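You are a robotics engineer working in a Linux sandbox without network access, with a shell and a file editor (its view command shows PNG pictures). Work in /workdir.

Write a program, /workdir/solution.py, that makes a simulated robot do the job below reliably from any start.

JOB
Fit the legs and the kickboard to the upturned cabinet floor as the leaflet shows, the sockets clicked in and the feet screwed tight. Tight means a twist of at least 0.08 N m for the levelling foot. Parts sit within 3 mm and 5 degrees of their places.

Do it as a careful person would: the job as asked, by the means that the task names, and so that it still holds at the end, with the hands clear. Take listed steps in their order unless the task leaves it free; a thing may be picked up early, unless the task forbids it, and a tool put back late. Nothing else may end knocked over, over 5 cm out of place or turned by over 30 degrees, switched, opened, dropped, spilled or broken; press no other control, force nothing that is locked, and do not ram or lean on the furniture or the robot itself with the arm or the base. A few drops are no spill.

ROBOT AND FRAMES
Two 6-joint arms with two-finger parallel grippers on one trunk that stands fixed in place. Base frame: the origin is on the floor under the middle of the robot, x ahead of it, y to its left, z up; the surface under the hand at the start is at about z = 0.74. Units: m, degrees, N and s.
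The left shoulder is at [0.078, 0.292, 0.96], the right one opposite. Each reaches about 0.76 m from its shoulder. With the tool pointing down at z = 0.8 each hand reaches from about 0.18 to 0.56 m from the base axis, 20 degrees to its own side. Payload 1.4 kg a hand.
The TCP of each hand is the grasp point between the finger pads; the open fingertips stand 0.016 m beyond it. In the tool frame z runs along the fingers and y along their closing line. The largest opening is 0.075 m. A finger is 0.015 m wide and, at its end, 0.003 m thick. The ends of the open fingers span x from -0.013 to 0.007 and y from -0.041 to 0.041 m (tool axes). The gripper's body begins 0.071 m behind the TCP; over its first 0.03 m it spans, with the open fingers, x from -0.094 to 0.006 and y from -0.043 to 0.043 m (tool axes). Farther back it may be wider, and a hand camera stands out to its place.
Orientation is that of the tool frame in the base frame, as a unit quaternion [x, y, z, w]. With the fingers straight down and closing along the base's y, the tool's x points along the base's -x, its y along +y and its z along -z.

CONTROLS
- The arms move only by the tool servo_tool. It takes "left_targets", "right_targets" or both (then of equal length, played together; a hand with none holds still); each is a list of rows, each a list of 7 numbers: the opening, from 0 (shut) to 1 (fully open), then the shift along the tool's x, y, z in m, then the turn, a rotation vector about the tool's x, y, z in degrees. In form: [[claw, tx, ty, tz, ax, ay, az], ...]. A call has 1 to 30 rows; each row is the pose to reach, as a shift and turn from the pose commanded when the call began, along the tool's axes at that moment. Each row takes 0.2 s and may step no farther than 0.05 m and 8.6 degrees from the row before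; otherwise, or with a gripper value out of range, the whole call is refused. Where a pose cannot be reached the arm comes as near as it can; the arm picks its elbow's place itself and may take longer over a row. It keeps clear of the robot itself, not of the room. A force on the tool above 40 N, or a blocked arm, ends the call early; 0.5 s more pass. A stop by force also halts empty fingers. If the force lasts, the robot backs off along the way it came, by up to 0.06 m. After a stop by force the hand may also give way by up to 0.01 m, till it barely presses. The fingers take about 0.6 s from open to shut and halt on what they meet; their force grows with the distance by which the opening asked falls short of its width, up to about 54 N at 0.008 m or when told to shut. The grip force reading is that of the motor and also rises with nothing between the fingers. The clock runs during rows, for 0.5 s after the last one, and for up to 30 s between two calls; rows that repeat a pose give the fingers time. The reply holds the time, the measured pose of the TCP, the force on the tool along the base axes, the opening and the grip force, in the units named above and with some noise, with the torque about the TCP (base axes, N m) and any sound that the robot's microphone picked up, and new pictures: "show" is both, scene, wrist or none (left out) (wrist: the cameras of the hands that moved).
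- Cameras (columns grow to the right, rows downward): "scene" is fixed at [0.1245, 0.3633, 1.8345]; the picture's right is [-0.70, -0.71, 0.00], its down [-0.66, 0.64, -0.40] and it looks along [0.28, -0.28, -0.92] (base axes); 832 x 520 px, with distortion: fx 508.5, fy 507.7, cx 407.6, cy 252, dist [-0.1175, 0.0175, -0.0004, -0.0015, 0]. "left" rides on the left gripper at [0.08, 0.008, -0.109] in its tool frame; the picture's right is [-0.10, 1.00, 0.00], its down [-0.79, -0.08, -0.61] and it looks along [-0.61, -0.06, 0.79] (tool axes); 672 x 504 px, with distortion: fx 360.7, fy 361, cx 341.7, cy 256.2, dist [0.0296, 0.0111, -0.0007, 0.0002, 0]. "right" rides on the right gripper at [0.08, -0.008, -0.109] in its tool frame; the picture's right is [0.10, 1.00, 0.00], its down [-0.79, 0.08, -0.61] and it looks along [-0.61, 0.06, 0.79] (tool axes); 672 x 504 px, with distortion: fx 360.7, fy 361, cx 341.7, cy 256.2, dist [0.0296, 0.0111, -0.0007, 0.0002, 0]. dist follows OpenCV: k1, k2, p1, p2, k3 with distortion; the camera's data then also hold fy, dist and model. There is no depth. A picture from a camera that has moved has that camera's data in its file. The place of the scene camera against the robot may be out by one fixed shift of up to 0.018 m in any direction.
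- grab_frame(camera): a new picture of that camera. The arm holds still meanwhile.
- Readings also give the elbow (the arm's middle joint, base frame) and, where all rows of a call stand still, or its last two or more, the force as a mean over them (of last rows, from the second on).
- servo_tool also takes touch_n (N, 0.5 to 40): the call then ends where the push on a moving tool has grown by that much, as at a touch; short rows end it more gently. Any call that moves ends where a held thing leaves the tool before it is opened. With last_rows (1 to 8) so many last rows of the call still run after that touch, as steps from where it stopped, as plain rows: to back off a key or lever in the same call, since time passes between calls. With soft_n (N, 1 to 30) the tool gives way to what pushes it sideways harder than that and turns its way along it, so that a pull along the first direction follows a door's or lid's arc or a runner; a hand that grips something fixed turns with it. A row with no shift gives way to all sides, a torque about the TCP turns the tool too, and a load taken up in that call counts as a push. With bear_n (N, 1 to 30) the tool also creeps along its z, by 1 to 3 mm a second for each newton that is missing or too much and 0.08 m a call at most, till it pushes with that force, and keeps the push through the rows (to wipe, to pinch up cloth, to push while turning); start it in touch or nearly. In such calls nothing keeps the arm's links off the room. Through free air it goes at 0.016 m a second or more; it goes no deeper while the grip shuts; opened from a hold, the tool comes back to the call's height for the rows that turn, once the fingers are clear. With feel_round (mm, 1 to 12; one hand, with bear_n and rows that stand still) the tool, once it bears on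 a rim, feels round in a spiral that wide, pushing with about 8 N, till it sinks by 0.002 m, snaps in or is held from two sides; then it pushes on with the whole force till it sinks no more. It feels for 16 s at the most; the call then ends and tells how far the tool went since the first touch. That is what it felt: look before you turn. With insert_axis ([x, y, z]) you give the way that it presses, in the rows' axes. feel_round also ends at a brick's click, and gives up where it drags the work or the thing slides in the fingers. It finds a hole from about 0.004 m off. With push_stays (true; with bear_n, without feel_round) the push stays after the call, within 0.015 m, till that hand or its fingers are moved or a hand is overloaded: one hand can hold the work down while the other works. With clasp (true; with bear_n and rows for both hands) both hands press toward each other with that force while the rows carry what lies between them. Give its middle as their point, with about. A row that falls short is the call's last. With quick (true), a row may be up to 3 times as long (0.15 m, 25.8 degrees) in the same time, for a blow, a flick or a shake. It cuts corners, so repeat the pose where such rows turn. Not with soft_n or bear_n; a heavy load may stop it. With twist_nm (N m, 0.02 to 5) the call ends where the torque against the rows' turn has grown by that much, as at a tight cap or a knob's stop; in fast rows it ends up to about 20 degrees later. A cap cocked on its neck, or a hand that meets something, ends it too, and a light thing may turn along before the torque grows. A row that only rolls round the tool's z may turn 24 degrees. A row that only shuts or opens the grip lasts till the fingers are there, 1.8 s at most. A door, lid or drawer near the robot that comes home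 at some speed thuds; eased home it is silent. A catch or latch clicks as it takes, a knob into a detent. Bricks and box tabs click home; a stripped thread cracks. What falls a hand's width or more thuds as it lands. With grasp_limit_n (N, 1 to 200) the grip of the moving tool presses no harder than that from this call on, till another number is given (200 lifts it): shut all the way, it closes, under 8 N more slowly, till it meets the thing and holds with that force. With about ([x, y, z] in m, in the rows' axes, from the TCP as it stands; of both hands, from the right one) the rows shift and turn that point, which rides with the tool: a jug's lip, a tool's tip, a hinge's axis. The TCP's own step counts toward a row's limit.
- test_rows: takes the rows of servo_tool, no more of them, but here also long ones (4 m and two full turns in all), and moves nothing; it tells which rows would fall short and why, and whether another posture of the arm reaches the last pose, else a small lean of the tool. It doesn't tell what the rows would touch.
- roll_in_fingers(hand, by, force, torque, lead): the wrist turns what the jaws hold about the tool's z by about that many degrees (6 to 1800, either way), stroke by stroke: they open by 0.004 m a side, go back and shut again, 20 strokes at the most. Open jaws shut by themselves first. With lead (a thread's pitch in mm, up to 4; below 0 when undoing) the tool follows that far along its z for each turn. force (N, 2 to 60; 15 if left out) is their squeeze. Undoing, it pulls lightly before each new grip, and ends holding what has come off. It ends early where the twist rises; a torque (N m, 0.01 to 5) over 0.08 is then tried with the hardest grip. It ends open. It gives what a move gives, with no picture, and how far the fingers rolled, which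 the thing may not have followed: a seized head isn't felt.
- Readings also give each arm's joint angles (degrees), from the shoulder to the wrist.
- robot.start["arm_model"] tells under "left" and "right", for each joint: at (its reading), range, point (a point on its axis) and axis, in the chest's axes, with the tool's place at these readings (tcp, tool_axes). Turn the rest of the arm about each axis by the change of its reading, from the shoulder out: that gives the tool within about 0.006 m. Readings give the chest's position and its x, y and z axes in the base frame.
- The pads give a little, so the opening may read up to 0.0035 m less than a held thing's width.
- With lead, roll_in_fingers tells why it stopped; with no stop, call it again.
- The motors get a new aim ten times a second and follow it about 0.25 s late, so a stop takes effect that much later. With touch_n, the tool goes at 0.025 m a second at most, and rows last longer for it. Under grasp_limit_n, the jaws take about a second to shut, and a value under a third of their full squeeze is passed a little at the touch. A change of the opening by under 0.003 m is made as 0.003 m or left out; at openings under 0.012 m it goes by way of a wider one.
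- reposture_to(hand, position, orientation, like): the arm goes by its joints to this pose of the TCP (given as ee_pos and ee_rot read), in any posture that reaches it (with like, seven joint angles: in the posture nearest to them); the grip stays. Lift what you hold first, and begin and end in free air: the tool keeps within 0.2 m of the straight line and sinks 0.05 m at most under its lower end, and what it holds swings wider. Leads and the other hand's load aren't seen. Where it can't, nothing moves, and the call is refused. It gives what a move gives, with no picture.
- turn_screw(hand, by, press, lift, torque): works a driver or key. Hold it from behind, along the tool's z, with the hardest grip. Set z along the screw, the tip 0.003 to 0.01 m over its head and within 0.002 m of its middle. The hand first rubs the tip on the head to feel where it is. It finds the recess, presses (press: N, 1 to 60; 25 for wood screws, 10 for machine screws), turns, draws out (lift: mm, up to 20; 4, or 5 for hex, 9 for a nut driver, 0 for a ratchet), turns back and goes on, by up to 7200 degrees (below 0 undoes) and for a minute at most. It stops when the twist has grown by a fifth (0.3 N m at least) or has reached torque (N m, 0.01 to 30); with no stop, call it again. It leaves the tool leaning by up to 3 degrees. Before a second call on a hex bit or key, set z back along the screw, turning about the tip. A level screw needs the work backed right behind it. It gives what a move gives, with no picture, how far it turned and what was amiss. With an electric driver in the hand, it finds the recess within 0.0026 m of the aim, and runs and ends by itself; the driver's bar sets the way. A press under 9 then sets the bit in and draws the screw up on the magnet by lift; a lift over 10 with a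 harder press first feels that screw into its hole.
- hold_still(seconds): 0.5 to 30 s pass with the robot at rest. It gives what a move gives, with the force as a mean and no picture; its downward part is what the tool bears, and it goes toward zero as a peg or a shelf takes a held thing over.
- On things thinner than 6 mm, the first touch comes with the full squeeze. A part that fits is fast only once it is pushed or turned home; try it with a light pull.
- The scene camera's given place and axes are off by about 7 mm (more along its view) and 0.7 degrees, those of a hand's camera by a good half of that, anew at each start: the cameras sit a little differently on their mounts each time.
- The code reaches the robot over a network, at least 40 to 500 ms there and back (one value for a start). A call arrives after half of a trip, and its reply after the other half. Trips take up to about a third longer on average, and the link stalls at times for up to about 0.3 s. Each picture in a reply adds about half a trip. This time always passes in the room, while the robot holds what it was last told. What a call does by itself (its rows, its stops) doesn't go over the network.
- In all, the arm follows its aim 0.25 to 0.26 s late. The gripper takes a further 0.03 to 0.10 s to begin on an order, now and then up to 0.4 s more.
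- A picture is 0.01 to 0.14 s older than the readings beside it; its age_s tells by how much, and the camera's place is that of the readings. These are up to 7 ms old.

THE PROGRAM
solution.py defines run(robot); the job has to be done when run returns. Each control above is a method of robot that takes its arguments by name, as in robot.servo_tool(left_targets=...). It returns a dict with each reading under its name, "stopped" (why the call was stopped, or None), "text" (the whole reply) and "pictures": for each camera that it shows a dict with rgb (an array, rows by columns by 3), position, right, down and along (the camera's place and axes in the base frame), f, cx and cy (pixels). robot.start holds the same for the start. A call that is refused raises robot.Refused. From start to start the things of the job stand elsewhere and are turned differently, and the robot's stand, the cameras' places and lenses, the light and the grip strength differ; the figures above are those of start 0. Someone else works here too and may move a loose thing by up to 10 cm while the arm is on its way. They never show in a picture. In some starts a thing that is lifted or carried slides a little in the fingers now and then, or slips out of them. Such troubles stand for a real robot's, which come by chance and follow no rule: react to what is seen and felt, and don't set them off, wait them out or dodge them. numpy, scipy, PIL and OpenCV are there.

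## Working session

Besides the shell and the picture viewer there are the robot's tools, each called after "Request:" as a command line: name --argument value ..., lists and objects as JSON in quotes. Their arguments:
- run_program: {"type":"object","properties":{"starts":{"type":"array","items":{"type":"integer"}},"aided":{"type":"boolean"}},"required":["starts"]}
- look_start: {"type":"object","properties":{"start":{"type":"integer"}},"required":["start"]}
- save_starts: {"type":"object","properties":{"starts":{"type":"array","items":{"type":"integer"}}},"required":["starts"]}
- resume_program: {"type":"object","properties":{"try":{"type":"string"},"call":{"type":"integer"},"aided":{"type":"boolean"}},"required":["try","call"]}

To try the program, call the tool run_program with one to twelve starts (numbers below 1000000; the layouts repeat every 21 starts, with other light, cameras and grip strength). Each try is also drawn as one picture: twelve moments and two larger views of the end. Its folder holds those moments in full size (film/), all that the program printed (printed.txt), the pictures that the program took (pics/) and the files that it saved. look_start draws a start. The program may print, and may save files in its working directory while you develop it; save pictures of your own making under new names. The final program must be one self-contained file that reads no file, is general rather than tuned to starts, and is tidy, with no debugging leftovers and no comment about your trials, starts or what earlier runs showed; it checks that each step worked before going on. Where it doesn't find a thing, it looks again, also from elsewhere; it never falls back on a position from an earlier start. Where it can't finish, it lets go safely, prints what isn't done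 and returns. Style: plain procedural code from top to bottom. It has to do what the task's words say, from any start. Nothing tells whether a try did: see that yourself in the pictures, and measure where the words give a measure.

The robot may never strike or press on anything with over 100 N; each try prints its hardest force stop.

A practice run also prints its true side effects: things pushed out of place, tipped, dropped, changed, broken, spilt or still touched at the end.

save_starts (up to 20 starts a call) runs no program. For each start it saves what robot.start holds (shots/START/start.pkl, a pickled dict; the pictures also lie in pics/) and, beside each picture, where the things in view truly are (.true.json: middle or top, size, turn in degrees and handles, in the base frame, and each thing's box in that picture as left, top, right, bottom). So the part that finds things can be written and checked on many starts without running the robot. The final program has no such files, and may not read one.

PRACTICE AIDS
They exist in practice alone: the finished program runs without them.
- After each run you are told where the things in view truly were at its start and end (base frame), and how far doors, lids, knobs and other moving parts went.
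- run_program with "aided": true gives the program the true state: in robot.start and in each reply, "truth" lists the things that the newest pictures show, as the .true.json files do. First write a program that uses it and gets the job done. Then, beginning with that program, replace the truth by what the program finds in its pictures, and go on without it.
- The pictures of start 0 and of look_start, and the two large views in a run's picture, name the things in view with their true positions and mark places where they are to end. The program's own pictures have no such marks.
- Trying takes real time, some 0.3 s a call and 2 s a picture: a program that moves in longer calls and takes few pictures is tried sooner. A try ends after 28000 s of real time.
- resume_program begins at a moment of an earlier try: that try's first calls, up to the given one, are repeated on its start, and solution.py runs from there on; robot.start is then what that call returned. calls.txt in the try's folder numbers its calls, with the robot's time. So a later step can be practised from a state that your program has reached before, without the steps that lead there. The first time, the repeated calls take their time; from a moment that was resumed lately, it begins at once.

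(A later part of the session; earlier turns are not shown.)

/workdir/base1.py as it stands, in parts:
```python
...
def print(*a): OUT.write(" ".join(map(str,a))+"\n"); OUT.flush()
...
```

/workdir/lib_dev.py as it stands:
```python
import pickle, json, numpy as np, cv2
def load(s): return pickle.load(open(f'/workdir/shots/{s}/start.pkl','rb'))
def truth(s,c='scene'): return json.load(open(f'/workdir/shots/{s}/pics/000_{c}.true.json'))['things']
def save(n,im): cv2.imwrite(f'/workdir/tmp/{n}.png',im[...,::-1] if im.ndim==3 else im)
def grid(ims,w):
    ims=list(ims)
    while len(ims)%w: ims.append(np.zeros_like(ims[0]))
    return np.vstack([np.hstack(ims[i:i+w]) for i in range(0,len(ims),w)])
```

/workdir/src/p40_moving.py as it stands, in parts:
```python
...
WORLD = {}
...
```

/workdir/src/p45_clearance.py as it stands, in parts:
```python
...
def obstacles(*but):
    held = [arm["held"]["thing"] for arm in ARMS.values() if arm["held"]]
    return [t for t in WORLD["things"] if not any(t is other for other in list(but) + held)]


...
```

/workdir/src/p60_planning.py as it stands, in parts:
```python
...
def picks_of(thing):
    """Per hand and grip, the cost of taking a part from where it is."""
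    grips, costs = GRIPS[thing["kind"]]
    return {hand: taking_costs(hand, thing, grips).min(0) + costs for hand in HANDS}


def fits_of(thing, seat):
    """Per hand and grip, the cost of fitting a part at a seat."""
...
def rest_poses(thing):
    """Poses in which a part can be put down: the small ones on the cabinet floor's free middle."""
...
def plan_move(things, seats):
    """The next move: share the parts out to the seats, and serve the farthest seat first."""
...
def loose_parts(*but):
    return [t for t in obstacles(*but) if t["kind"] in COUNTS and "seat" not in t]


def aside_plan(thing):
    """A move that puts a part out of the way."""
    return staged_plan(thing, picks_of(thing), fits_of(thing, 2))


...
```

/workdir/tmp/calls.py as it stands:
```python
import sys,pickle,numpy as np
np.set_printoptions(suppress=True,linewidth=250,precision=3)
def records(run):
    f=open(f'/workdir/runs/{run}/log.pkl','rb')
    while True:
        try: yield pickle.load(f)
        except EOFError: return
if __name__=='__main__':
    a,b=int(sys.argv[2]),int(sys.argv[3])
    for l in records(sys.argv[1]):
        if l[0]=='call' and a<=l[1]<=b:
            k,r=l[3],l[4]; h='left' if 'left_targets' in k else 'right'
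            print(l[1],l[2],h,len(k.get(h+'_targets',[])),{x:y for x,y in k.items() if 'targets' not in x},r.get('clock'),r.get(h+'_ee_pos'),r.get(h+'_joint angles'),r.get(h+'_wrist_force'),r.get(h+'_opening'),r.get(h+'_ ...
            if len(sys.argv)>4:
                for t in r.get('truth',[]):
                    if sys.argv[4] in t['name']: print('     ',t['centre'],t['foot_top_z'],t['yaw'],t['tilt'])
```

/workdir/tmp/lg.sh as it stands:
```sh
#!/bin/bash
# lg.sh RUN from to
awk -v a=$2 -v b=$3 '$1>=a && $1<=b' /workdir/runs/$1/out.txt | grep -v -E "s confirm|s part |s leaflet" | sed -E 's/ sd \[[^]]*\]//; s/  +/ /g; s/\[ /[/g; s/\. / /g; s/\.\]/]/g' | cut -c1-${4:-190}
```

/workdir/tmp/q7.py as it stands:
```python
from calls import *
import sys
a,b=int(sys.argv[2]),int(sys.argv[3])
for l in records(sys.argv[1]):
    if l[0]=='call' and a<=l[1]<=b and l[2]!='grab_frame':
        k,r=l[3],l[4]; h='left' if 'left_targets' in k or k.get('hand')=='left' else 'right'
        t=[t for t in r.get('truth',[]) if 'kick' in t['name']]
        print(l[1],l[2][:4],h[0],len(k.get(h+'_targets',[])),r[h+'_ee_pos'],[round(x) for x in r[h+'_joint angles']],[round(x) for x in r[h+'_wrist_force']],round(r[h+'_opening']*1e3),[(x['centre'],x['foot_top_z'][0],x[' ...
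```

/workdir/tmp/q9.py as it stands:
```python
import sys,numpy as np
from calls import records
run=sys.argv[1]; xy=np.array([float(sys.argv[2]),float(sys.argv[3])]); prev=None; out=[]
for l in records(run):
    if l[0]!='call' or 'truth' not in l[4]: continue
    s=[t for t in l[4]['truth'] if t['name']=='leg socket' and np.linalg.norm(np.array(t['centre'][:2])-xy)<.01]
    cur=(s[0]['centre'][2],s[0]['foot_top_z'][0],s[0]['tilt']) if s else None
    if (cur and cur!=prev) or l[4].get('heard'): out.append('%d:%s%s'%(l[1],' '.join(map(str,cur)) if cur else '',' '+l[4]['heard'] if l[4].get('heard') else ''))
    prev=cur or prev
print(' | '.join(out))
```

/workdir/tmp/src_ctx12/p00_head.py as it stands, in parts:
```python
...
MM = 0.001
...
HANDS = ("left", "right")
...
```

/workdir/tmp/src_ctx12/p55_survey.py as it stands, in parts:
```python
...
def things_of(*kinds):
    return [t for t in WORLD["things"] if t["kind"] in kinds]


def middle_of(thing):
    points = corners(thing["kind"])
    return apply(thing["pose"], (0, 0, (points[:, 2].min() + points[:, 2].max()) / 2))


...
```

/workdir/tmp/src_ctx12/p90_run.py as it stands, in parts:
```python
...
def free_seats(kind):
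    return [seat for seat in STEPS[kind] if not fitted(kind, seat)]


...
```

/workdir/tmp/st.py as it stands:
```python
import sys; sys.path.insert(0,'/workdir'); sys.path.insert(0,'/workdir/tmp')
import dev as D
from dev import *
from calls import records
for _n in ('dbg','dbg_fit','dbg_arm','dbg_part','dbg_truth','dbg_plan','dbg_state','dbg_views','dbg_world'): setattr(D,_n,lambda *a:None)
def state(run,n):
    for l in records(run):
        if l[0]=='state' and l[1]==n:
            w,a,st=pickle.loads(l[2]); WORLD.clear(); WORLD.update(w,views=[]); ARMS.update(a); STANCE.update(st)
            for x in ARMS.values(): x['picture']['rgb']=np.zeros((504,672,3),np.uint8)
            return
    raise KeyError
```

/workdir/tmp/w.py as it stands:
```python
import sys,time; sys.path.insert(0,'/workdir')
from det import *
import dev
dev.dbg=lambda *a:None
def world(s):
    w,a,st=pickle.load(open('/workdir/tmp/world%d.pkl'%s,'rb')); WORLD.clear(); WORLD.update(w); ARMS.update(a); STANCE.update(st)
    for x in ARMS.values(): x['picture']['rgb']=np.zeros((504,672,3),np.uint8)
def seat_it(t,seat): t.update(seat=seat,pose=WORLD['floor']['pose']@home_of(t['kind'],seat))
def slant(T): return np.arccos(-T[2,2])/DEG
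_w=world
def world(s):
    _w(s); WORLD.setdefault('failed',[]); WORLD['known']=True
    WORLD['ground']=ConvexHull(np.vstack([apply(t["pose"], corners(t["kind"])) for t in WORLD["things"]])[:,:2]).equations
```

```bash
cd /workdir/tmp; export OMP_NUM_THREADS=1 OPENBLAS_NUM_THREADS=1; python3 q9.py 040_start45 0.355 0.194 | cut -c1-900; python3 q9.py 040_start42 0.375 0.162 | cut -c1-900; cat > s5.py <<'E'
import re,glob,numpy as np
T=[]
for f in sorted(glob.glob('/workdir/runs/0[34]*/out.txt')):
    L=open(f).read().split('\n')
    for i,l in enumerate(L):
        if 'foot height' in l and 'fit m foot' in L[i-1]:
            t=float(L[i-1].split()[-1]); T.append(t)
            if t>2.0: print(f[14:25],L[i-1][:5],t,L[i+1][-14:],end=' | ')
print(); print(len(T),np.percentile(T,[50,90,99,100]))
E
python3 s5.py; sed -n 1,354p ../src/p55_survey.py
```

```text
107: snap | 134: snap | 180: snap | 191:0.801 0.781 1 | 192:0.794 0.774 2 | 193:0.779 0.759 1 | 194:0.774 0.754 2 | 195:0.772 0.752 1 | 196:0.77 0.751 1 | 197:0.765 0.746 1 snap | 673:0.767 0.746 3
90:0.804 0.784 1 | 91:0.797 0.777 2 | 92:0.78 0.76 1 | 93:0.78 0.759 3 | 94:0.779 0.76 1 | 95:0.776 0.756 2 | 98:0.796 0.776 2 | 99:0.782 0.762 1 | 100:0.776 0.755 2 | 101:0.776 0.756 2 | 103:0.794 0.773 2 | 104:0.781 0.761 1 | 105:0.781 0.76 4 | 106:0.781 0.761 2 | 107:0.781 0.76 4 | 108:0.78 0.761 1 | 109:0.775 0.755 2 | 110:0.772 0.753 1 | 111:0.77 0.751 1 | 112:0.766 0.747 1 snap | 131:0.766 0.747 1 snap | 161:0.766 0.747 1 snap | 183:0.766 0.747 1 snap | 205:0.766 0.747 0 | 465:0.766 0.746 0
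040_start45 679 1 2.5 yaw -30 tilt 3 | 
1117 [0.9 1.3 1.6 2.5]
# ---------------------------------------------------------------- finding the things on the table

def level_grid(low, high, step):
    """Points on the table between two corners, in rows along y."""
    xs, ys = (np.arange(a, b, step) for a, b in zip(low, high))
    return np.stack(np.meshgrid(xs, ys, [TABLE], indexing="ij"), -1)[:, :, 0]


CELL = 0.005
PLACES = level_grid(*AREA, CELL)
LEVELS = (np.arange(28) + 0.7) * CELL
COUNTS = {"socket": 4, "leg": 4, "clip": 2, "foot": 4, "board": 1}
# The ways in which a thing may lie: tilt, and the range and step of its headings.
RESTS = {"socket": [(0, 90, 15), (180, 90, 15), (105, 360, 20)],
         "leg": [(0, 1, 1), (90, 360, 15)],
         "foot": [(0, 1, 1), (180, 1, 1), (50, 360, 20), (68, 360, 20), (85, 360, 20)],
         "clip": [(0, 360, 15)], "board": [(0, 180, 3)], "block": [(0, 90, 3)],
         "leaflet": [(0, 180, 2)], "floor": [(0, 180, 2)]}


def survey_postures(hand, count, earlier):
    """Postures whose pictures show the hand's side of the table from sides not yet seen."""
    cells = level_grid(*AREA, 0.04).reshape(-1, 3) + 0.03 * UP
    cells = cells[(SIDE[hand] * cells[:, 1] > -0.03) & (cells[:, 0] < 0.79 + 0.07 * SIDE[hand])]
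    aims = cells[WORLD["random"].integers(len(cells), size=5000)]
    postures = high_and_clear(hand, lookouts(hand, aims, (0.28, 0.5), len(aims)), 0.935)
    cameras = np.array([*(tool_at(hand, postures) @ ARMS[hand]["seat"]),
                        *(view["pose"] for view in earlier)])
    local = apply(inverse(cameras), cells)
    x, y = np.moveaxis(local[..., :2] / np.maximum(local[..., 2:], 0.01), -1, 0)
    rays = cells - cameras[:, None, :3, 3]
    worth = ((np.abs(x) < 0.8) & (y > -0.6) & (y < np.where(np.abs(x) > 0.5, 0.05, -0.13))
             ) * np.minimum(0.4 / np.linalg.norm(rays, axis=-1), 1) ** 2
    rays, chosen = unit(rays), []
    for thing in things_of("board", "leaflet") + [TRUNK] * bool(earlier):
        for back in np.arange(0, 0.25, 0.015):
            worth *= distance_to(thing, cells - back * rays) > 0
    taken = list(range(len(postures), len(cameras)))
    while len(chosen) < count:
        if not taken:
            chosen.append(np.argmax(worth[:len(postures)].sum(1)))
        k = taken.pop() if taken else chosen[-1]
        worth = worth * (1 - np.sqrt(worth[k] / (worth.max(0) + 1e-9))
                         * np.clip(0.9 - np.linalg.norm(rays - rays[k], axis=-1), 0.45, 1))
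    return list(postures[chosen])


def survey_tour(hand, count, earlier):
    todo, views = survey_postures(hand, count, earlier), []
    while todo:
        near = int(np.argmin([np.abs(q - posture(hand)).sum() for q in todo]))
        views.append(hand_view(hand, travel(hand, todo.pop(near), claw=1.0, rest=2, show="wrist")))
    return views


def colour_maps(view, things):
    """Where a view shows each colour, and how far it sees there before a known thing; half size."""
    red, green, blue = cv2.split(cv2.GaussianBlur(colours_of(view), (0, 0), 1.0)[::2, ::2] + 0.02)
    rays = to_rays(view, 2 * np.indices(red.shape)[::-1].reshape(2, -1).T) @ view["pose"][:3, :3]
    material, depth, _ = (a.reshape(red.shape) for a in cast(view, things + view["own"], rays[:, :2]))
    level = (red + green + blue) / 3
    dark, cool, verdant = level < 0.36, red < 1.18 * blue, green > 1.06 * red
    masks = {GREEN: verdant & ~dark, WOOD: red > 1.16 * green,
             WHITE: (red < 1.25 * blue) & ~verdant & (material != WHITE),
             BLACK: dark | cool & ~verdant & ((level < 0.55) | (material != WHITE))}
    maps = {colour: np.where(ndimage.maximum_filter(mask, 2), 1, np.where(dark, 0, -1))
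            for colour, mask in masks.items()}
    return maps, np.where(ndimage.maximum_filter(material == HAND, 9),
                          ndimage.minimum_filter(depth, 9), ndimage.minimum_filter(depth, 3))


def volumes(views, things, colours):
    """Per colour and cell over the table, how well the views agree that the cell is of it."""
    points = (PLACES[:, :, None] + LEVELS[:, None] * UP).reshape(-1, 3).astype(np.float32)
    hits, misses = np.zeros((2, len(colours), len(points)), np.float32)
    for view in views:
        maps, depth = colour_maps(view, things)
        back = inverse(view["pose"]).astype(np.float32)
        x, y, z = back[:3, :3] @ points.T + back[:3, 3:]
        seen = np.nonzero((np.abs(x) < z) & (np.abs(y) < 0.75 * z))[0]
        pixels = to_pixels(view, np.c_[x[seen], y[seen]] / z[seen, None])
        inside = inside_picture(view, pixels, 2)
        seen, (column, row) = seen[inside], np.rint(pixels[inside] / 2).astype(int).T
        weight = np.minimum(0.45 / z[seen], 1) ** 2 * (z[seen] < depth[row, column])
        for k, colour in enumerate(colours):
            value = maps[colour][row, column]
            hits[k, seen] += weight * (value > 0)
            misses[k, seen] += weight * (value < 0)
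    agreement = np.exp(-misses / (0.6 + 0.12 * hits)) * (hits + 0.2) / (hits + 0.6)
    return agreement.reshape(len(colours), *PLACES.shape[:2], len(LEVELS))


def corners(kind):
    return np.vstack([piece["points"] for piece in SHAPES[kind]])


def resting(kind, turn):
    """The pose in which a thing, turned so, just touches the level plane z = 0."""
    return frame(turn, -(corners(kind) @ turn.T)[:, 2].min() * UP)


def template(kind, pose, levels):
    """Weights on cells: for those inside the thing, against those just outside of it."""
    points = apply(pose, corners(kind))
    half = int(np.abs(points[:, :2]).max() / CELL) + 4
    across = np.arange(-half, half + 1) * CELL
    cells = np.stack(np.meshgrid(across, across, levels[levels < points[:, 2].max() + 0.016],
                                 indexing="ij"), -1)
    local = apply(inverse(pose), cells.reshape(-1, 3))
    gap = np.min([(local @ piece["planes"][:, :3].T + piece["planes"][:, 3]).max(1)
                  for piece in SHAPES[kind]], 0).reshape(cells.shape[:3])
    inside, shell = gap < 0.0005, (gap > 0.005) & (gap < 0.014)
    return (inside / inside.sum() - shell / shell.sum()).astype(np.float32)


def ground_at(points):
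    """The height of what a part would stand on: table, cabinet floor, block or a hole in it."""
    ground = np.full(points.shape[:-1], TABLE)
    for thing in things_of("floor", "block"):
        local = np.abs(apply(inverse(thing["pose"]), points)[..., :2])
        if thing["kind"] == "floor":
            ground[(local < (0.17, 0.12)).all(-1)] = FLOOR_TOP
        else:
            ground[(local < 0.078).all(-1)] = TABLE + 0.041
            ground[np.linalg.norm(local - 0.04, axis=-1) < 0.008] = TABLE + 0.012
    return ground


def match(volume, kind, rest, levels=slice(None)):
    """For each place on the table, the best score of a way to lie, and the pose that has it."""
    tilt, period, step = rest
    poses = np.array([resting(kind, rot_z(yaw * DEG) @ rot_x(tilt * DEG))
                      for yaw in range(0, period, step)])
    ground = ground_at(PLACES) - TABLE
    raises = np.rint(ground / CELL).astype(int)
    scores = np.zeros((len(poses), *ground.shape))
    for pose, score in zip(poses, scores):
        weights = np.moveaxis(template(kind, pose, LEVELS[levels]), 2, 0)
        for raised in np.unique(raises):
            slabs = np.moveaxis(volume[:, :, raised:][:, :, levels], 2, 0)
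            score += (raises == raised) * sum(
                cv2.filter2D(slab, -1, weight, borderType=cv2.BORDER_REPLICATE)
                for slab, weight in zip(slabs, weights))
    return scores.max(0), shifted(poses[scores.argmax(0)], PLACES + ground[..., None] * UP)


def peak(scores):
    return np.unravel_index(scores.argmax(), scores.shape)


def surroundings(thing):
    """The things that show round a thing; one of its kind in about its place is the thing itself."""
    middle = middle_of(thing)
    return [t for t in drawn(thing)
            if t["kind"] != thing["kind"] or np.linalg.norm(middle_of(t) - middle) > 0.02]


def fit_turned(views, thing, slack, reaches):
    """Fit a thing's edges; a leg's spigot and a foot's flats hardly show how they are turned."""
    others = surroundings(thing)
    fit = fit_edges(views, [thing], others, slack, reaches)
    free = fit["share"] > 0.5 and slack[5] > 0.03
    turns = {"leg": (-30, 30), "foot": (-10, 10)}.get(thing["kind"], ()) if free else ()
    return max([fit] + [fit_edges(views, [dict(thing, pose=fit["pose"] @ frame(rot_z(turn * DEG)))],
                                  others, slack, (4, 3, reaches[-1])) for turn in turns],
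               key=lambda fit: fit["share"])


def slack_of(thing):
    """How far a thing at rest may be from where it is thought to be."""
    if thing["kind"] == "board":
        return spread(10, 4)
    if abs(thing["pose"][2, 2]) < np.cos(10 * DEG):
        return spread(10, 12)
    return np.array([0.01, 0.01, 0.001, 0.004, 0.004, 0.2])


def confirm(views, thing, slack=None):
    """Fit a thing in the views that show it best, and tell the share and count of agreeing edges."""
    others, slack = surroundings(thing), slack_of(thing) if slack is None else slack
    counts = np.array([len(visible_edges(view, [thing], others, 4, 6.0)[0]) for view in views])
    views = [views[k] for k in np.argsort(-counts)[:5] if counts[k] > max(0.4 * counts.max(), 4)]
    placed = dict(thing, pose=fit_turned(views, thing, slack, (12, 8, 5, 3))["pose"])
    fits = [fit_edges([view], [placed], others, slack / 3, (4, 2), spacing=2.0) for view in views]
    dbg("confirm", thing["kind"], (middle_of(placed) / MM).round(), tilt_of(placed["pose"]) / DEG, np.mean([f["share"] for f in fits] or [0.0]))  #D
    return dict(placed, share=np.mean([fit["share"] for fit in fits] or [0.0]),
                count=sum(fit["count"] for fit in fits), edges=sum(fit["edges"] for fit in fits))


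def find_fixture(views, volume, kind, levels):
    """Add the block or the board, from the best places of its colour."""
    scores, poses = match(volume, kind, RESTS[kind][0], levels)
    for _ in range(8):
        pose = poses[peak(scores)]
        thing = max((confirm(views, {"kind": kind, "pose": pose @ frame(rot_z(turn))})
                     for turn in (0, np.pi)), key=lambda thing: thing["count"] * thing["share"])
        if thing["share"] > 0.58:
            WORLD["things"].append(thing)
            return
        scores[np.linalg.norm(PLACES - pose[:3, 3], axis=-1) < 0.02] = 0


def overlaps(thing, depth):
    points = np.vstack([apply(thing["pose"], SKINS[thing["kind"]]), middle_of(thing)])
    return any(distance_to(other, points).min() < -depth for other in obstacles(thing)
               if other["kind"] in COUNTS or other["kind"] == "stand")


def best_part(views, guesses, least):
    found = [confirm(views, thing) for thing in guesses if not overlaps(thing, 0.008)]
    return max((thing for thing in found if thing["share"] > least and not overlaps(thing, 0.005)),
               key=lambda thing: thing["share"], default=None)


def swung(thing, angle):
    """The thing turned about the vertical through its middle."""
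    middle = middle_of(thing)
    return dict(thing, pose=frame(rot_z(angle), middle) @ shifted(thing["pose"], -middle))


def find_parts(views, volume):
    """Add the loose parts, the clearest first; at each place all likely ways to lie compete."""
    maps = []
    for kind in ("socket", "leg", "clip", "foot"):
        for rest in RESTS[kind] * (len(things_of(kind)) < COUNTS[kind]):
            scores, poses = match(volume, kind, rest)
            maps.append((kind, rest[0], scores, poses, middle_of({"kind": kind, "pose": poses})))
    for thing in things_of(*COUNTS):
        for _, _, scores, _, middles in maps:
            scores[distance_to(thing, middles) < 0.004] = 0
    for _ in range(45):
        maps = [m for m in maps if len(things_of(m[0])) < COUNTS[m[0]] and m[2].max() > 0.28]
        if not maps:
            break
        most, middle = max(((m[2].max(), m[4][peak(m[2])]) for m in maps), key=lambda pair: pair[0])
        upright, fallen = [], []
        for kind, tilt, scores, poses, middles in maps:
            apart = np.linalg.norm((middles - middle)[..., :2], axis=-1)
            place = peak(scores * (apart < 0.02))
            if scores[place] > 0.65 * most:
                (fallen if tilt else upright).append({"kind": kind, "pose": poses[place]})
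            scores[apart < 0.012] = 0
        dbg("part", (middle / MM).round(), most)  #D
        turned = [swung(thing, turn * DEG) for thing in fallen for turn in range(45, 360, 45)
                  if tilt_of(thing["pose"]) < 3 and most > 0.45]
        thing = (best_part(views, upright, 0.78 - 0.25 * most) or best_part(views, fallen, 0.75)
                 or best_part(views, turned, 0.68))
        if thing:
            WORLD["things"].append(thing)
            for _, _, scores, _, middles in maps:
                scores[distance_to(thing, middles) < 0.012] = 0


def things_of(*kinds):
    return [t for t in WORLD["things"] if t["kind"] in kinds]


def middle_of(thing):
    points = corners(thing["kind"])
    return apply(thing["pose"], (0, 0, (points[:, 2].min() + points[:, 2].max()) / 2))


def check_things(views):
    """Forget the parts that aren't where they were; the one at hand has to show that it is."""
    for thing in things_of(*COUNTS):
        found = confirm(views, thing)
        unseen = found["edges"] < 60 and thing is not WORLD["plan"].get("thing")
        if found["share"] < (0.3 if "seat" in thing else 0.6) and not unseen:
            WORLD["things"] = obstacles(thing)
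        elif "seat" not in thing and found["share"] >= 0.6:
            thing["pose"] = found["pose"]


def check_seat(views):
    """Look whether the part at hand has ended on its seat, fitted or not."""
    thing, seat = WORLD["plan"].get("thing"), WORLD["plan"].get("seat")
    if seat is None or "seat" in thing:
        return
    kind, floor = thing["kind"], WORLD["floor"]["pose"]
    home = floor @ home_of(kind, seat, yaw_of(inverse(floor) @ thing["pose"]))
    everything, WORLD["things"] = WORLD["things"], obstacles(thing)
    found = max((confirm(views, {"kind": kind, "pose": over(home, height)}, spread(4, 3))
                 for height in np.arange(0, FITS[kind][1] + 0.005, 0.009)), key=lambda t: t["share"])
    if found["share"] < 0.66:
        WORLD["things"] = everything
        return
    pose = seated_pose(kind, seat, inverse(floor) @ found["pose"])
    WORLD["things"].append(found if pose is None else dict(found, pose=pose, seat=seat))


def find_things(views):
    """Find what is missing."""
    if not (things_of("block") and things_of("board")):
        green, wood = volumes(views, drawn(), (GREEN, WOOD))
        if not things_of("block"):
            find_fixture(views, wood, "block", slice(5, 12, 2))
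        if not things_of("board"):
            find_fixture(views, green, "board", slice(1, None, 4))
    if things_of("board") and not things_of("stand"):
        WORLD["things"].append({"kind": "stand",
                                "pose": standing(things_of("board")[0]["pose"], TABLE)})
    if not things_of("leaflet"):
        white, = volumes(views, drawn(), (WHITE,))
        scores, poses = match(white, "leaflet", RESTS["leaflet"][0], slice(0, 3))
        dbg("leaflet", scores.max(), poses[peak(scores)][:2, 3], yaw_of(poses[peak(scores)]) / DEG)  #D
        if scores.max() > 0.2:
            WORLD["things"].append({"kind": "leaflet", "pose": poses[peak(scores)]})
    if missing_parts():
        find_parts(views, volumes(views, drawn(), (BLACK,))[0])


def missing_parts():
    return [kind for kind, count in COUNTS.items() if len(things_of(kind)) < count]


def refind_floor(views):
    """Follow the floor if it has been moved; one that is far off is found by its white."""
    before = WORLD["floor"]["pose"]
    found = confirm(views, WORLD["floor"])
    if found["share"] < 0.66:
        white, = volumes(views, things_of("leaflet", "board", "block") + [TRUNK], (WHITE,))
        scores, poses = match(white, "floor", RESTS["floor"][0], slice(0, 1))
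        pose = poses[peak(scores)]
        turn = yaw_of(before) + wrap(yaw_of(pose) - yaw_of(before), np.pi)
        move_floor(frame(rot_z(turn), (*pose[:2, 3], FLOOR_TOP)))
        found = better(found, confirm(views, WORLD["floor"]))
    if found["share"] < 0.6:
        move_floor(before)
        raise RuntimeError("the cabinet floor isn't to be found")
    move_floor(standing(found["pose"], FLOOR_TOP))


def survey():
    """Look over the table, and again from other places while something is missing."""
    views, WORLD["views"] = [place_view(view) for view in WORLD["views"]], []
    for tours, count in enumerate((10, 6, 6)):
        for hand in HANDS[::-1]:
            park(other_hand(hand))
            views += survey_tour(hand, count, views if tours else [])
        dbg_views(views)  #D
        if not tours and WORLD["ground"] is not None:
            refind_floor(views)
            check_seat(views)
            check_things(views)
        find_things(views)
        dbg_world()  #D
        if not missing_parts():
            break
    if WORLD["ground"] is None:
        points = np.vstack([apply(t["pose"], corners(t["kind"])) for t in WORLD["things"]])
        WORLD["ground"] = ConvexHull(points[:, :2]).equations
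    WORLD["known"] = True
```

```bash
cd /workdir/tmp; export OMP_NUM_THREADS=1 OPENBLAS_NUM_THREADS=1; grep -E "PLAN|TROUB|world|WORLD" ../runs/040_start62/out.txt | head -30 | cut -c1-200; grep -n "def dbg_world" -A10 ../hooks.py
```

```text
60 183s WORLD floor[419, 28, 748] block[531, -281, 761] board[601, 28, 803] stand[602, 29, 755] leaflet[825, -270, 872] leg[465, 441, 787] leg[501, 323, 787] leg[761, 141, 787] leg[290, 262, 788] clip
60 183s PLAN socket [645. 435. 758.] tilt 0 left seat None slant 30 pad [ 0.  0. 30.] [-12.  69.  47.  35.  93.   5.] to [398.  66. 756.] tilt 0
78 252s PLAN socket [401.  65. 775.] tilt 0 right seat 0 slant 10 pad [ 0.  0. 28.] [47. 62. 53. 55. 89.  1.]
100 302s PLAN socket [619. 289. 759.] tilt 0 left seat 3 slant 20 pad [ 0.  0. 29.] [ 2. 69. 44. 48. 94. 10.]
127 364s PLAN socket [358. 364. 758.] tilt 0 left seat 2 slant 10 pad [ 0.  0. 28.] [-11.  25. 126.  21.  87. -16.]
151 412s TROUBLE no hand can take a socket to its place
178 507s WORLD floor[421, 27, 748] block[531, -281, 761] board[602, 28, 805] stand[602, 29, 755] leaflet[825, -270, 872] leg[466, 439, 787] leg[500, 322, 787] leg[759, 141, 789] leg[291, 261, 787] cli
178 507s TROUBLE no hand can take a socket to its place
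205 609s WORLD floor[420, 28, 748] block[531, -281, 761] board[600, 28, 804] stand[602, 29, 755] leaflet[825, -270, 872] leg[465, 440, 787] leg[500, 322, 787] leg[758, 142, 790] leg[290, 260, 791] cli
205 609s TROUBLE no hand can take a socket to its place
229 705s WORLD floor[420, 29, 748] block[531, -281, 761] board[600, 27, 804] stand[602, 29, 755] leaflet[825, -270, 872] leg[465, 441, 786] leg[500, 322, 787] leg[757, 143, 789] leg[292, 263, 787] cli
229 705s PLAN board [600.  27. 804.] tilt 0 left seat None slant 48 pad [-30.   0. 105.] [ 15.  79.  14.  72.  44. -68.] to [590. 300. 740.] tilt 0
258 783s PLAN socket [721.  58. 758.] tilt 0 left seat None slant 60 pad [ 0.  0. 30.] [18. 78. 46. -3. 77. -7.] to [448.  61. 756.] tilt 0
278 829s PLAN socket [450.  61. 775.] tilt 0 left seat 1 slant 10 pad [ 0.  0. 28.] [32. 51. 75. 45. 90.  1.]
301 875s PLAN leg [500. 322. 787.] tilt 0 left seat 1 slant 10 pad [ 0.  0. 60.] [ -2.  45.  81.  47.  83. -41.]
320 916s PLAN leg [757. 143. 789.] tilt 0 left seat None slant 65 pad [ 0.  0. 62.] [10. 75. 49. -7. 75. -7.] to [392.  -5. 756.] tilt 0
321 926s PLAN leg [761. 141. 789.] tilt 0 left seat None slant 65 pad [ 0.  0. 62.] [14. 75. 49. -8. 92.  1.] to [350.  70. 756.] tilt 0
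322 933s PLAN leg [760. 139. 789.] tilt 0 left seat None slant 65 pad [ 0.  0. 62.] [12. 75. 48. -8. 83. -3.] to [350.  70. 756.] tilt 0
339 974s PLAN leg [351.  68. 803.] tilt 0 right seat 0 slant 10 pad [ 0.  0. 60.] [ 52.  51.  66.  55.  84. -29.]
344 992s PLAN leg [351.  70. 803.] tilt 0 right seat 0 slant 10 pad [ 0.  0. 60.] [52. 51. 65. 54. 90.  6.]
364 1033s PLAN leg [292. 263. 787.] tilt 0 left seat 3 slant 10 pad [ 0.  0. 60.] [  9.   7. 140.  25.  94.  27.]
366 1045s PLAN leg [290. 261. 787.] tilt 0 left seat 3 slant 10 pad [ 0.  0. 60.] [ 12.   6. 141.  26.  84. -33.]
386 1093s PLAN leg [465. 441. 786.] tilt 0 left seat 2 slant 10 pad [ 0.  0. 60.] [-19.  43.  86.  42.  89.  -7.]
406 1136s PLAN clip [ 298. -239.  751.] tilt 0 right seat 3 slant 28 pad [ 0.  0. 14.] [  5.  15. 145.  15.  63. -77.]
432 1196s PLAN clip [ 367. -404.  748.] tilt 0 right seat 2 slant 12 pad [ 0.  0. 13.] [-19.  28. 124.  18.  95.  21.]
457 1253s PLAN foot [ 403. -243.  771.] tilt 0 left seat 1 slant 40 pad [ 0.  0. 54.] [59. 70. 43. 27. 93.  5.]
541 1496s PLAN foot [ 658. -190.  771.] tilt 0 right seat 0 slant 35 pad [ 0.  0. 54.] [10. 64. 54. 28. 86. -5.]
623 1726s PLAN foot [ 677. -314.  772.] tilt 0 right seat 3 slant 35 pad [ 0.  0. 54.] [-1. 67. 48. 31. 90.  0.]
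705 1938s PLAN foot [ 506. -406.  772.] tilt 0 right seat 2 slant 10 pad [ 0.  0. 52.] [-13.  50.  74.  47.  94.  20.]
783 2148s PLAN board [672. 345. 797.] tilt 0 left seat None slant 48 pad [-30.   0. 105.] [-15.  62.  50.  40.  51. -49.] to [550. 300. 740.] tilt 0
86:def dbg_world():
87-    dbg('WORLD',' '.join('%s%s%s'%(t['kind'],(middle_of(t)/MM).round().astype(int).tolist(),'' if tilt_of(t['pose'])<.1 else 't%.0f'%(tilt_of(t['pose'])/DEG)) for t in WORLD['things'] if 'seat' not in t))
88-def dbg_plan(p):
89-    t=p['thing']; T=t['pose']@p['grip']
90-    dbg('PLAN',t['kind'],(middle_of(t)/MM).round(),'tilt %.0f'%(tilt_of(t['pose'])/DEG),p['hand'],'seat',p['seat'],'slant %.0f'%(np.arccos(-T[2,2])/DEG),'pad',(apply(p['grip'],PAD)/MM).round(),(joints_for(p['hand'],T)/DEG).round(),*([] if p['seat'] is not None else ['to',(p['pose'][:3,3]/MM).round(),'tilt %.0f'%(tilt_of(p['pose'])/DEG)]))
91-def dbg_resume(robot):
92-    if _STATE: restore(robot)
93-_begin,_glance=begin,glance
94-def begin(robot):
95-    if not _STATE: _begin(robot)
96-def glance():
```

```bash
cd /workdir/tmp; export OMP_NUM_THREADS=1 OPENBLAS_NUM_THREADS=1; bash lg.sh 040_start44 634 650 200; python3 q7.py 040_start44 638 650; grep -E "PLAN board|TROUB" ../runs/040_start44/out.txt | cut -c1-200
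```

```text
635 1682s STATE step
635 1682s PLAN board [603 158 802] tilt 1 left seat 0 slant 33 pad [0 0 105] [9 77 14 83 57 -76]
635 1682s lookout 140 [0.75 0.76 0.8 ] [-215.4 -25.71 140.68]
636 1682s resync l [0.2 -1.7 -0.5 1.2 0.2 -0.3] [-0 0 0.1 -0.2 -0 0 ]
638 1690s fit m board 0.88 255 d [-1.5 -0.8 -0.6 -0.2 -0 -0.1] at [602.2 156.9 744.4] -87.5 0.5
641 1696s resync l [-0.2 0.6 1.3 -0.1 -0.7 -0.6] [0.1 -0.3 -0.2 -0.1 0 0.1]
643 1701s poised 28 l tcp [587.2 171.6 874.7] err [-2.7 1.5 -6.8 0.2 0.9 0 ] lag [0.5 1.8 -0.7 -0.6 0.9 0.8] F [-9.9 2.4 -0 ] T [-0.06, -0.05, -0.03] o 45.1 0
644 1701s resync l [0.5 1.6 0.4 -0.9 0.9 0.7] [-0.1 0.4 -1 0.2 0 -0.1]
646 1707s poised 28 l tcp [593.2 170.4 875.2] err [3.3 0.3 -6.4 -0 -0.2 -0 ] lag [0.5 0.8 0.4 -0.1 0.9 0.8] F [2.6 0.6 3 ] T [-0.05, 0.05, -0.06] o 45.1 0.2
647 1709s at grasp l tcp [604.7 163.7 872.1] err [13.2 1.5 17.4 -0 -4 0 ] lag [0.7 -0.4 1.1 1 0.3 1.2] F [11.4 -0.6 4.2] T [0.06, -0.08, 0.01] o 45.1 0.2
648 1711s at grasp l tcp [600.8 158.5 870.6] err [9.3 -3.8 15.8 -1.5 -3 -0.3] lag [0.6 2.6 0.5 3.1 -0.1 0.9] F [-6.6 2.5 3.4] T [0.11, -0.24, 0.08] o 45.1 0.8
649 1713s at grasp l tcp [600.8 159.9 870.4] err [9.2 -2.3 15.7 -0.8 -3 -0.2] lag [0.3 2.5 0.7 2.9 1.2 0.5] F [-4.5 1.1 4.2] T [0.01, -0.06, 0.01] o 45.1 0.6
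650 1715s shut l tcp [601.1 160.9 875.3] lag [0.3 0.7 0.5 0.3 0.2 0.5] F [1.2 0.4 1.5] T [-0.01, -0.01, -0.02] o 0 44.2
638 serv l 5 [0.5191, 0.1036, 0.9749] [25, 28, 0, 76, 42, 102, 26] [-7, 3, -2] 45 [([0.609, 0.13, 0.803], 0.746, -90.0, 0)]  []
639 serv l 16 [0.5975, 0.1479, 0.9471] [11, 51, 0, 42, 63, 61, -70] [-13, 2, -4] 45 [([0.609, 0.13, 0.803], 0.746, -90.0, 0)]  []
640 serv l 7 [0.6027, 0.1468, 0.9183] [11, 60, 0, 31, 70, 58, -77] [-11, 1, -3] 45 [([0.609, 0.13, 0.803], 0.746, -90.0, 0)]  []
641 repo l 0 [0.6037, 0.1461, 0.922] [11, 60, 0, 31, 70, 58, -76] [-10, 1, -2] 45 [([0.609, 0.13, 0.803], 0.746, -90.0, 0)]  []
642 serv l 6 [0.5975, 0.1496, 0.907] [10, 59, 0, 36, 68, 57, -77] [12, -1, 1] 45 [([0.609, 0.13, 0.803], 0.746, -90.0, 0)]  []
643 serv l 10 [0.5974, 0.1417, 0.8829] [11, 60, 0, 38, 65, 59, -76] [-12, 3, 0] 45 [([0.61, 0.13, 0.804], 0.746, -90.0, 1)]  []
644 repo l 0 [0.6001, 0.1417, 0.8844] [11, 61, 0, 37, 66, 59, -76] [4, 0, 0] 45 [([0.609, 0.13, 0.804], 0.746, -90.0, 0)]  []
645 serv l 8 [0.6025, 0.147, 0.9192] [10, 59, 0, 32, 69, 57, -77] [11, -2, 1] 45 [([0.609, 0.13, 0.803], 0.746, -90.0, 0)]  []
646 serv l 10 [0.6032, 0.1402, 0.8837] [11, 61, 0, 36, 65, 59, -76] [4, 0, 3] 45 [([0.611, 0.13, 0.804], 0.746, -90.0, 2)]  []
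647 serv l 7 [0.6139, 0.1328, 0.882] [12, 59, 0, 41, 58, 60, -75] [11, 0, 5] 45 [([0.617, 0.128, 0.805], 0.746, -90.0, 10)]  []
648 serv l 7 [0.6095, 0.1274, 0.8801] [12, 59, 0, 42, 58, 58, -75] [-7, 3, 6] 45 [([0.616, 0.125, 0.805], 0.746, -90.0, 9)]  []
649 serv l 6 [0.6097, 0.1292, 0.8798] [12, 59, 0, 42, 58, 59, -75] [-6, 1, 3] 45 [([0.617, 0.125, 0.805], 0.746, -90.0, 10)]  []
650 serv l 9 [0.6106, 0.1301, 0.8849] [12, 59, 0, 41, 59, 59, -75] [4, 0, 1] 0 [([0.617, 0.124, 0.805], 0.746, -90.0, 10)]  []
635 1682s PLAN board [603. 158. 802.] tilt 1 left seat 0 slant 33 pad [  0.   0. 105.] [  9.  77.  14.  83.  57. -76.]
651 1717s TROUBLE the fingers missed the board
683 1813s PLAN board [611. 151. 803.] tilt 10 left seat 0 slant 18 pad [-10.   0. 103.] [ 13.  78.  14.  95.  72. -74.]
```

```bash
cd /workdir/tmp; export OMP_NUM_THREADS=1 OPENBLAS_NUM_THREADS=1; cat pl.py; cat ../dev.py | head -20; cat > s6.py <<'E'
from st import *
import time
np.set_printoptions(suppress=True,linewidth=200,precision=2)
state('040_start62',151)
print([(t['kind'],(middle_of(t)/MM).round().tolist()) for t in WORLD['things'] if 'seat' not in t])
things=[t for t in loose_parts() if t['kind']=='socket']; seats=free_seats('socket'); print(seats)
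board=things_of('board')[0]
for WORLD['slack'] in (0,.5,1):
    t0=time.time()
    ev=WORLD['things']; WORLD['things']=obstacles(board); fr=plan_move(things,seats); WORLD['things']=ev
    p=picks_of(board); f=fits_of(board,2)
    print(WORLD['slack'],'freed',bool(fr),{h:(np.isfinite(p[h]).sum(),p[h].min(),np.isfinite(f[h]).sum(),f[h].min()) for h in HANDS},len(rest_poses(board)),[bool(aside_plan(board)) for _ in range(3)],time.time()-t0)
E
python3 s6.py
```

```text
from w import *
for s in map(int,sys.argv[1:]):
    world(s); t0=time.time(); out=''; WORLD['slack']=0.
    for kind in STEPS:
        for k in range(12):
            seats=free_seats(kind); loose=[t for t in things_of(kind) if 'seat' not in t]
            if not seats or not loose: break
            try: p=next_move(kind,seats)
            except RuntimeError:
                out+=' !!%s%s'%(kind,[(middle_of(t)[:2]/MM).round().tolist() for t in loose])
                for t,x in zip(loose,seats): seat_it(t,x)
                break
            t=p['thing']; T=t['pose']@p['grip']; G=GRIPS[t['kind']]; c=G[1][np.abs(G[0]-p['grip']).sum((1,2)).argmin()]
            out+=' %s%s%s/%.0f%s%s'%(t['kind'][0],p['hand'][0].upper(),p['seat'] if p['seat'] is not None else '_' if p['pose'][2,2]>.9 else '~',slant(T),'' if not c else '*%.0f'%(100*c),'' if not WORLD['slack'] else '(S%.1f)'%WORLD['slack'])
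            if p['seat'] is None: t['pose']=p['pose']
            else: seat_it(t,p['seat'])
            if t['kind']=='board' and p['seat'] is None: out+=str((p['pose'][:2,3]/MM).round())+'%.0f'%(yaw_of(p['pose'])/DEG)
    print(s,'%.0fs'%(time.time()-t0),out,flush=True)
import glob as _g, pickle, json, sys
from lib_dev import *
for _f in sorted(_g.glob('/workdir/src/p*.py')): exec(compile(open(_f).read(),_f,'exec'))
np.set_printoptions(suppress=True,linewidth=200,precision=2)
def rep_cam(p):
    U,_,V=np.linalg.svd(np.array([p['right'],p['down'],p['along']]).T); return frame(U@V,p['position'])
def rep_tool(r,h): return frame(Rotation.from_quat(r[h+'_ee_rot']).as_matrix(),r[h+'_ee_pos'])
def draw(view,things,others=(),scale=3,crop=True,size=None,gamma=.7):
    pts,n,c=visible_edges(view,list(things),list(others),2,1.5); U=project(view,pts)
    im=(255*np.clip(colours_of(view)*.85,0,1)**gamma).astype(np.uint8)
    if crop:
        m=project(view,apply(things[0]['pose'],np.vstack([p['points'] for p in SHAPES[things[0]['kind']]]))); lo,hi=m.min(0),m.max(0); c=(lo+hi)/2; half=min(max(hi-lo)/2+12,330); scale=(size or 380)/2/half; o=c-half; sz=(size or 380,)*2
    else: o=np.zeros(2); sz=(int(im.shape[1]*scale),int(im.shape[0]*scale))
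    im=cv2.warpAffine(im,np.array([[scale,0,-o[0]*scale],[0,scale,-o[1]*scale]]),sz,flags=cv2.INTER_CUBIC)
    for u in (U-o)*scale: cv2.circle(im,(int(u[0]*16),int(u[1]*16)),10,(255,0,0),-1,cv2.LINE_AA,4)
    return im
def readlog(run):
    f=open(f'/workdir/{run}/log.pkl','rb'); out=[]
    while True:
        try: out.append(pickle.load(f))
[('floor', [421.0, 27.0, 748.0]), ('block', [531.0, -281.0, 761.0]), ('board', [601.0, 28.0, 803.0]), ('stand', [602.0, 29.0, 755.0]), ('leaflet', [825.0, -270.0, 872.0]), ('leg', [465.0, 441.0, 787.0]), ('leg', [501.0, 323.0, 787.0]), ('leg', [761.0, 141.0, 787.0]), ('leg', [290.0, 262.0, 788.0]), ('clip', [297.0, -236.0, 748.0]), ('foot', [401.0, -243.0, 773.0]), ('clip', [366.0, -403.0, 748.0]), ('foot', [673.0, -315.0, 772.0]), ('foot', [658.0, -190.0, 771.0]), ('foot', [505.0, -405.0, 773.0]), ('socket', [721.0, 57.0, 759.0])]
[1]
0 freed True {'left': (np.int64(319), np.float64(0.1925072513895177), np.int64(410), np.float64(0.030473930326601735)), 'right': (np.int64(221), np.float64(0.21035732513341826), np.int64(278), np.float64(0.02531209119553786))} 20 [False, False, False] 2.920363187789917
0.5 freed True {'left': (np.int64(405), np.float64(0.1925072513895177), np.int64(422), np.float64(0.030473930326601735)), 'right': (np.int64(281), np.float64(0.21035732513341826), np.int64(284), np.float64(0.02531209119553786))} 20 [False, False, False] 6.087044715881348
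1 freed True {'left': (np.int64(416), np.float64(0.1925072513895177), np.int64(431), np.float64(0.030473930326601735)), 'right': (np.int64(294), np.float64(0.21035732513341826), np.int64(284), np.float64(0.02531209119553786))} 20 [False, False, False] 6.431039094924927
```

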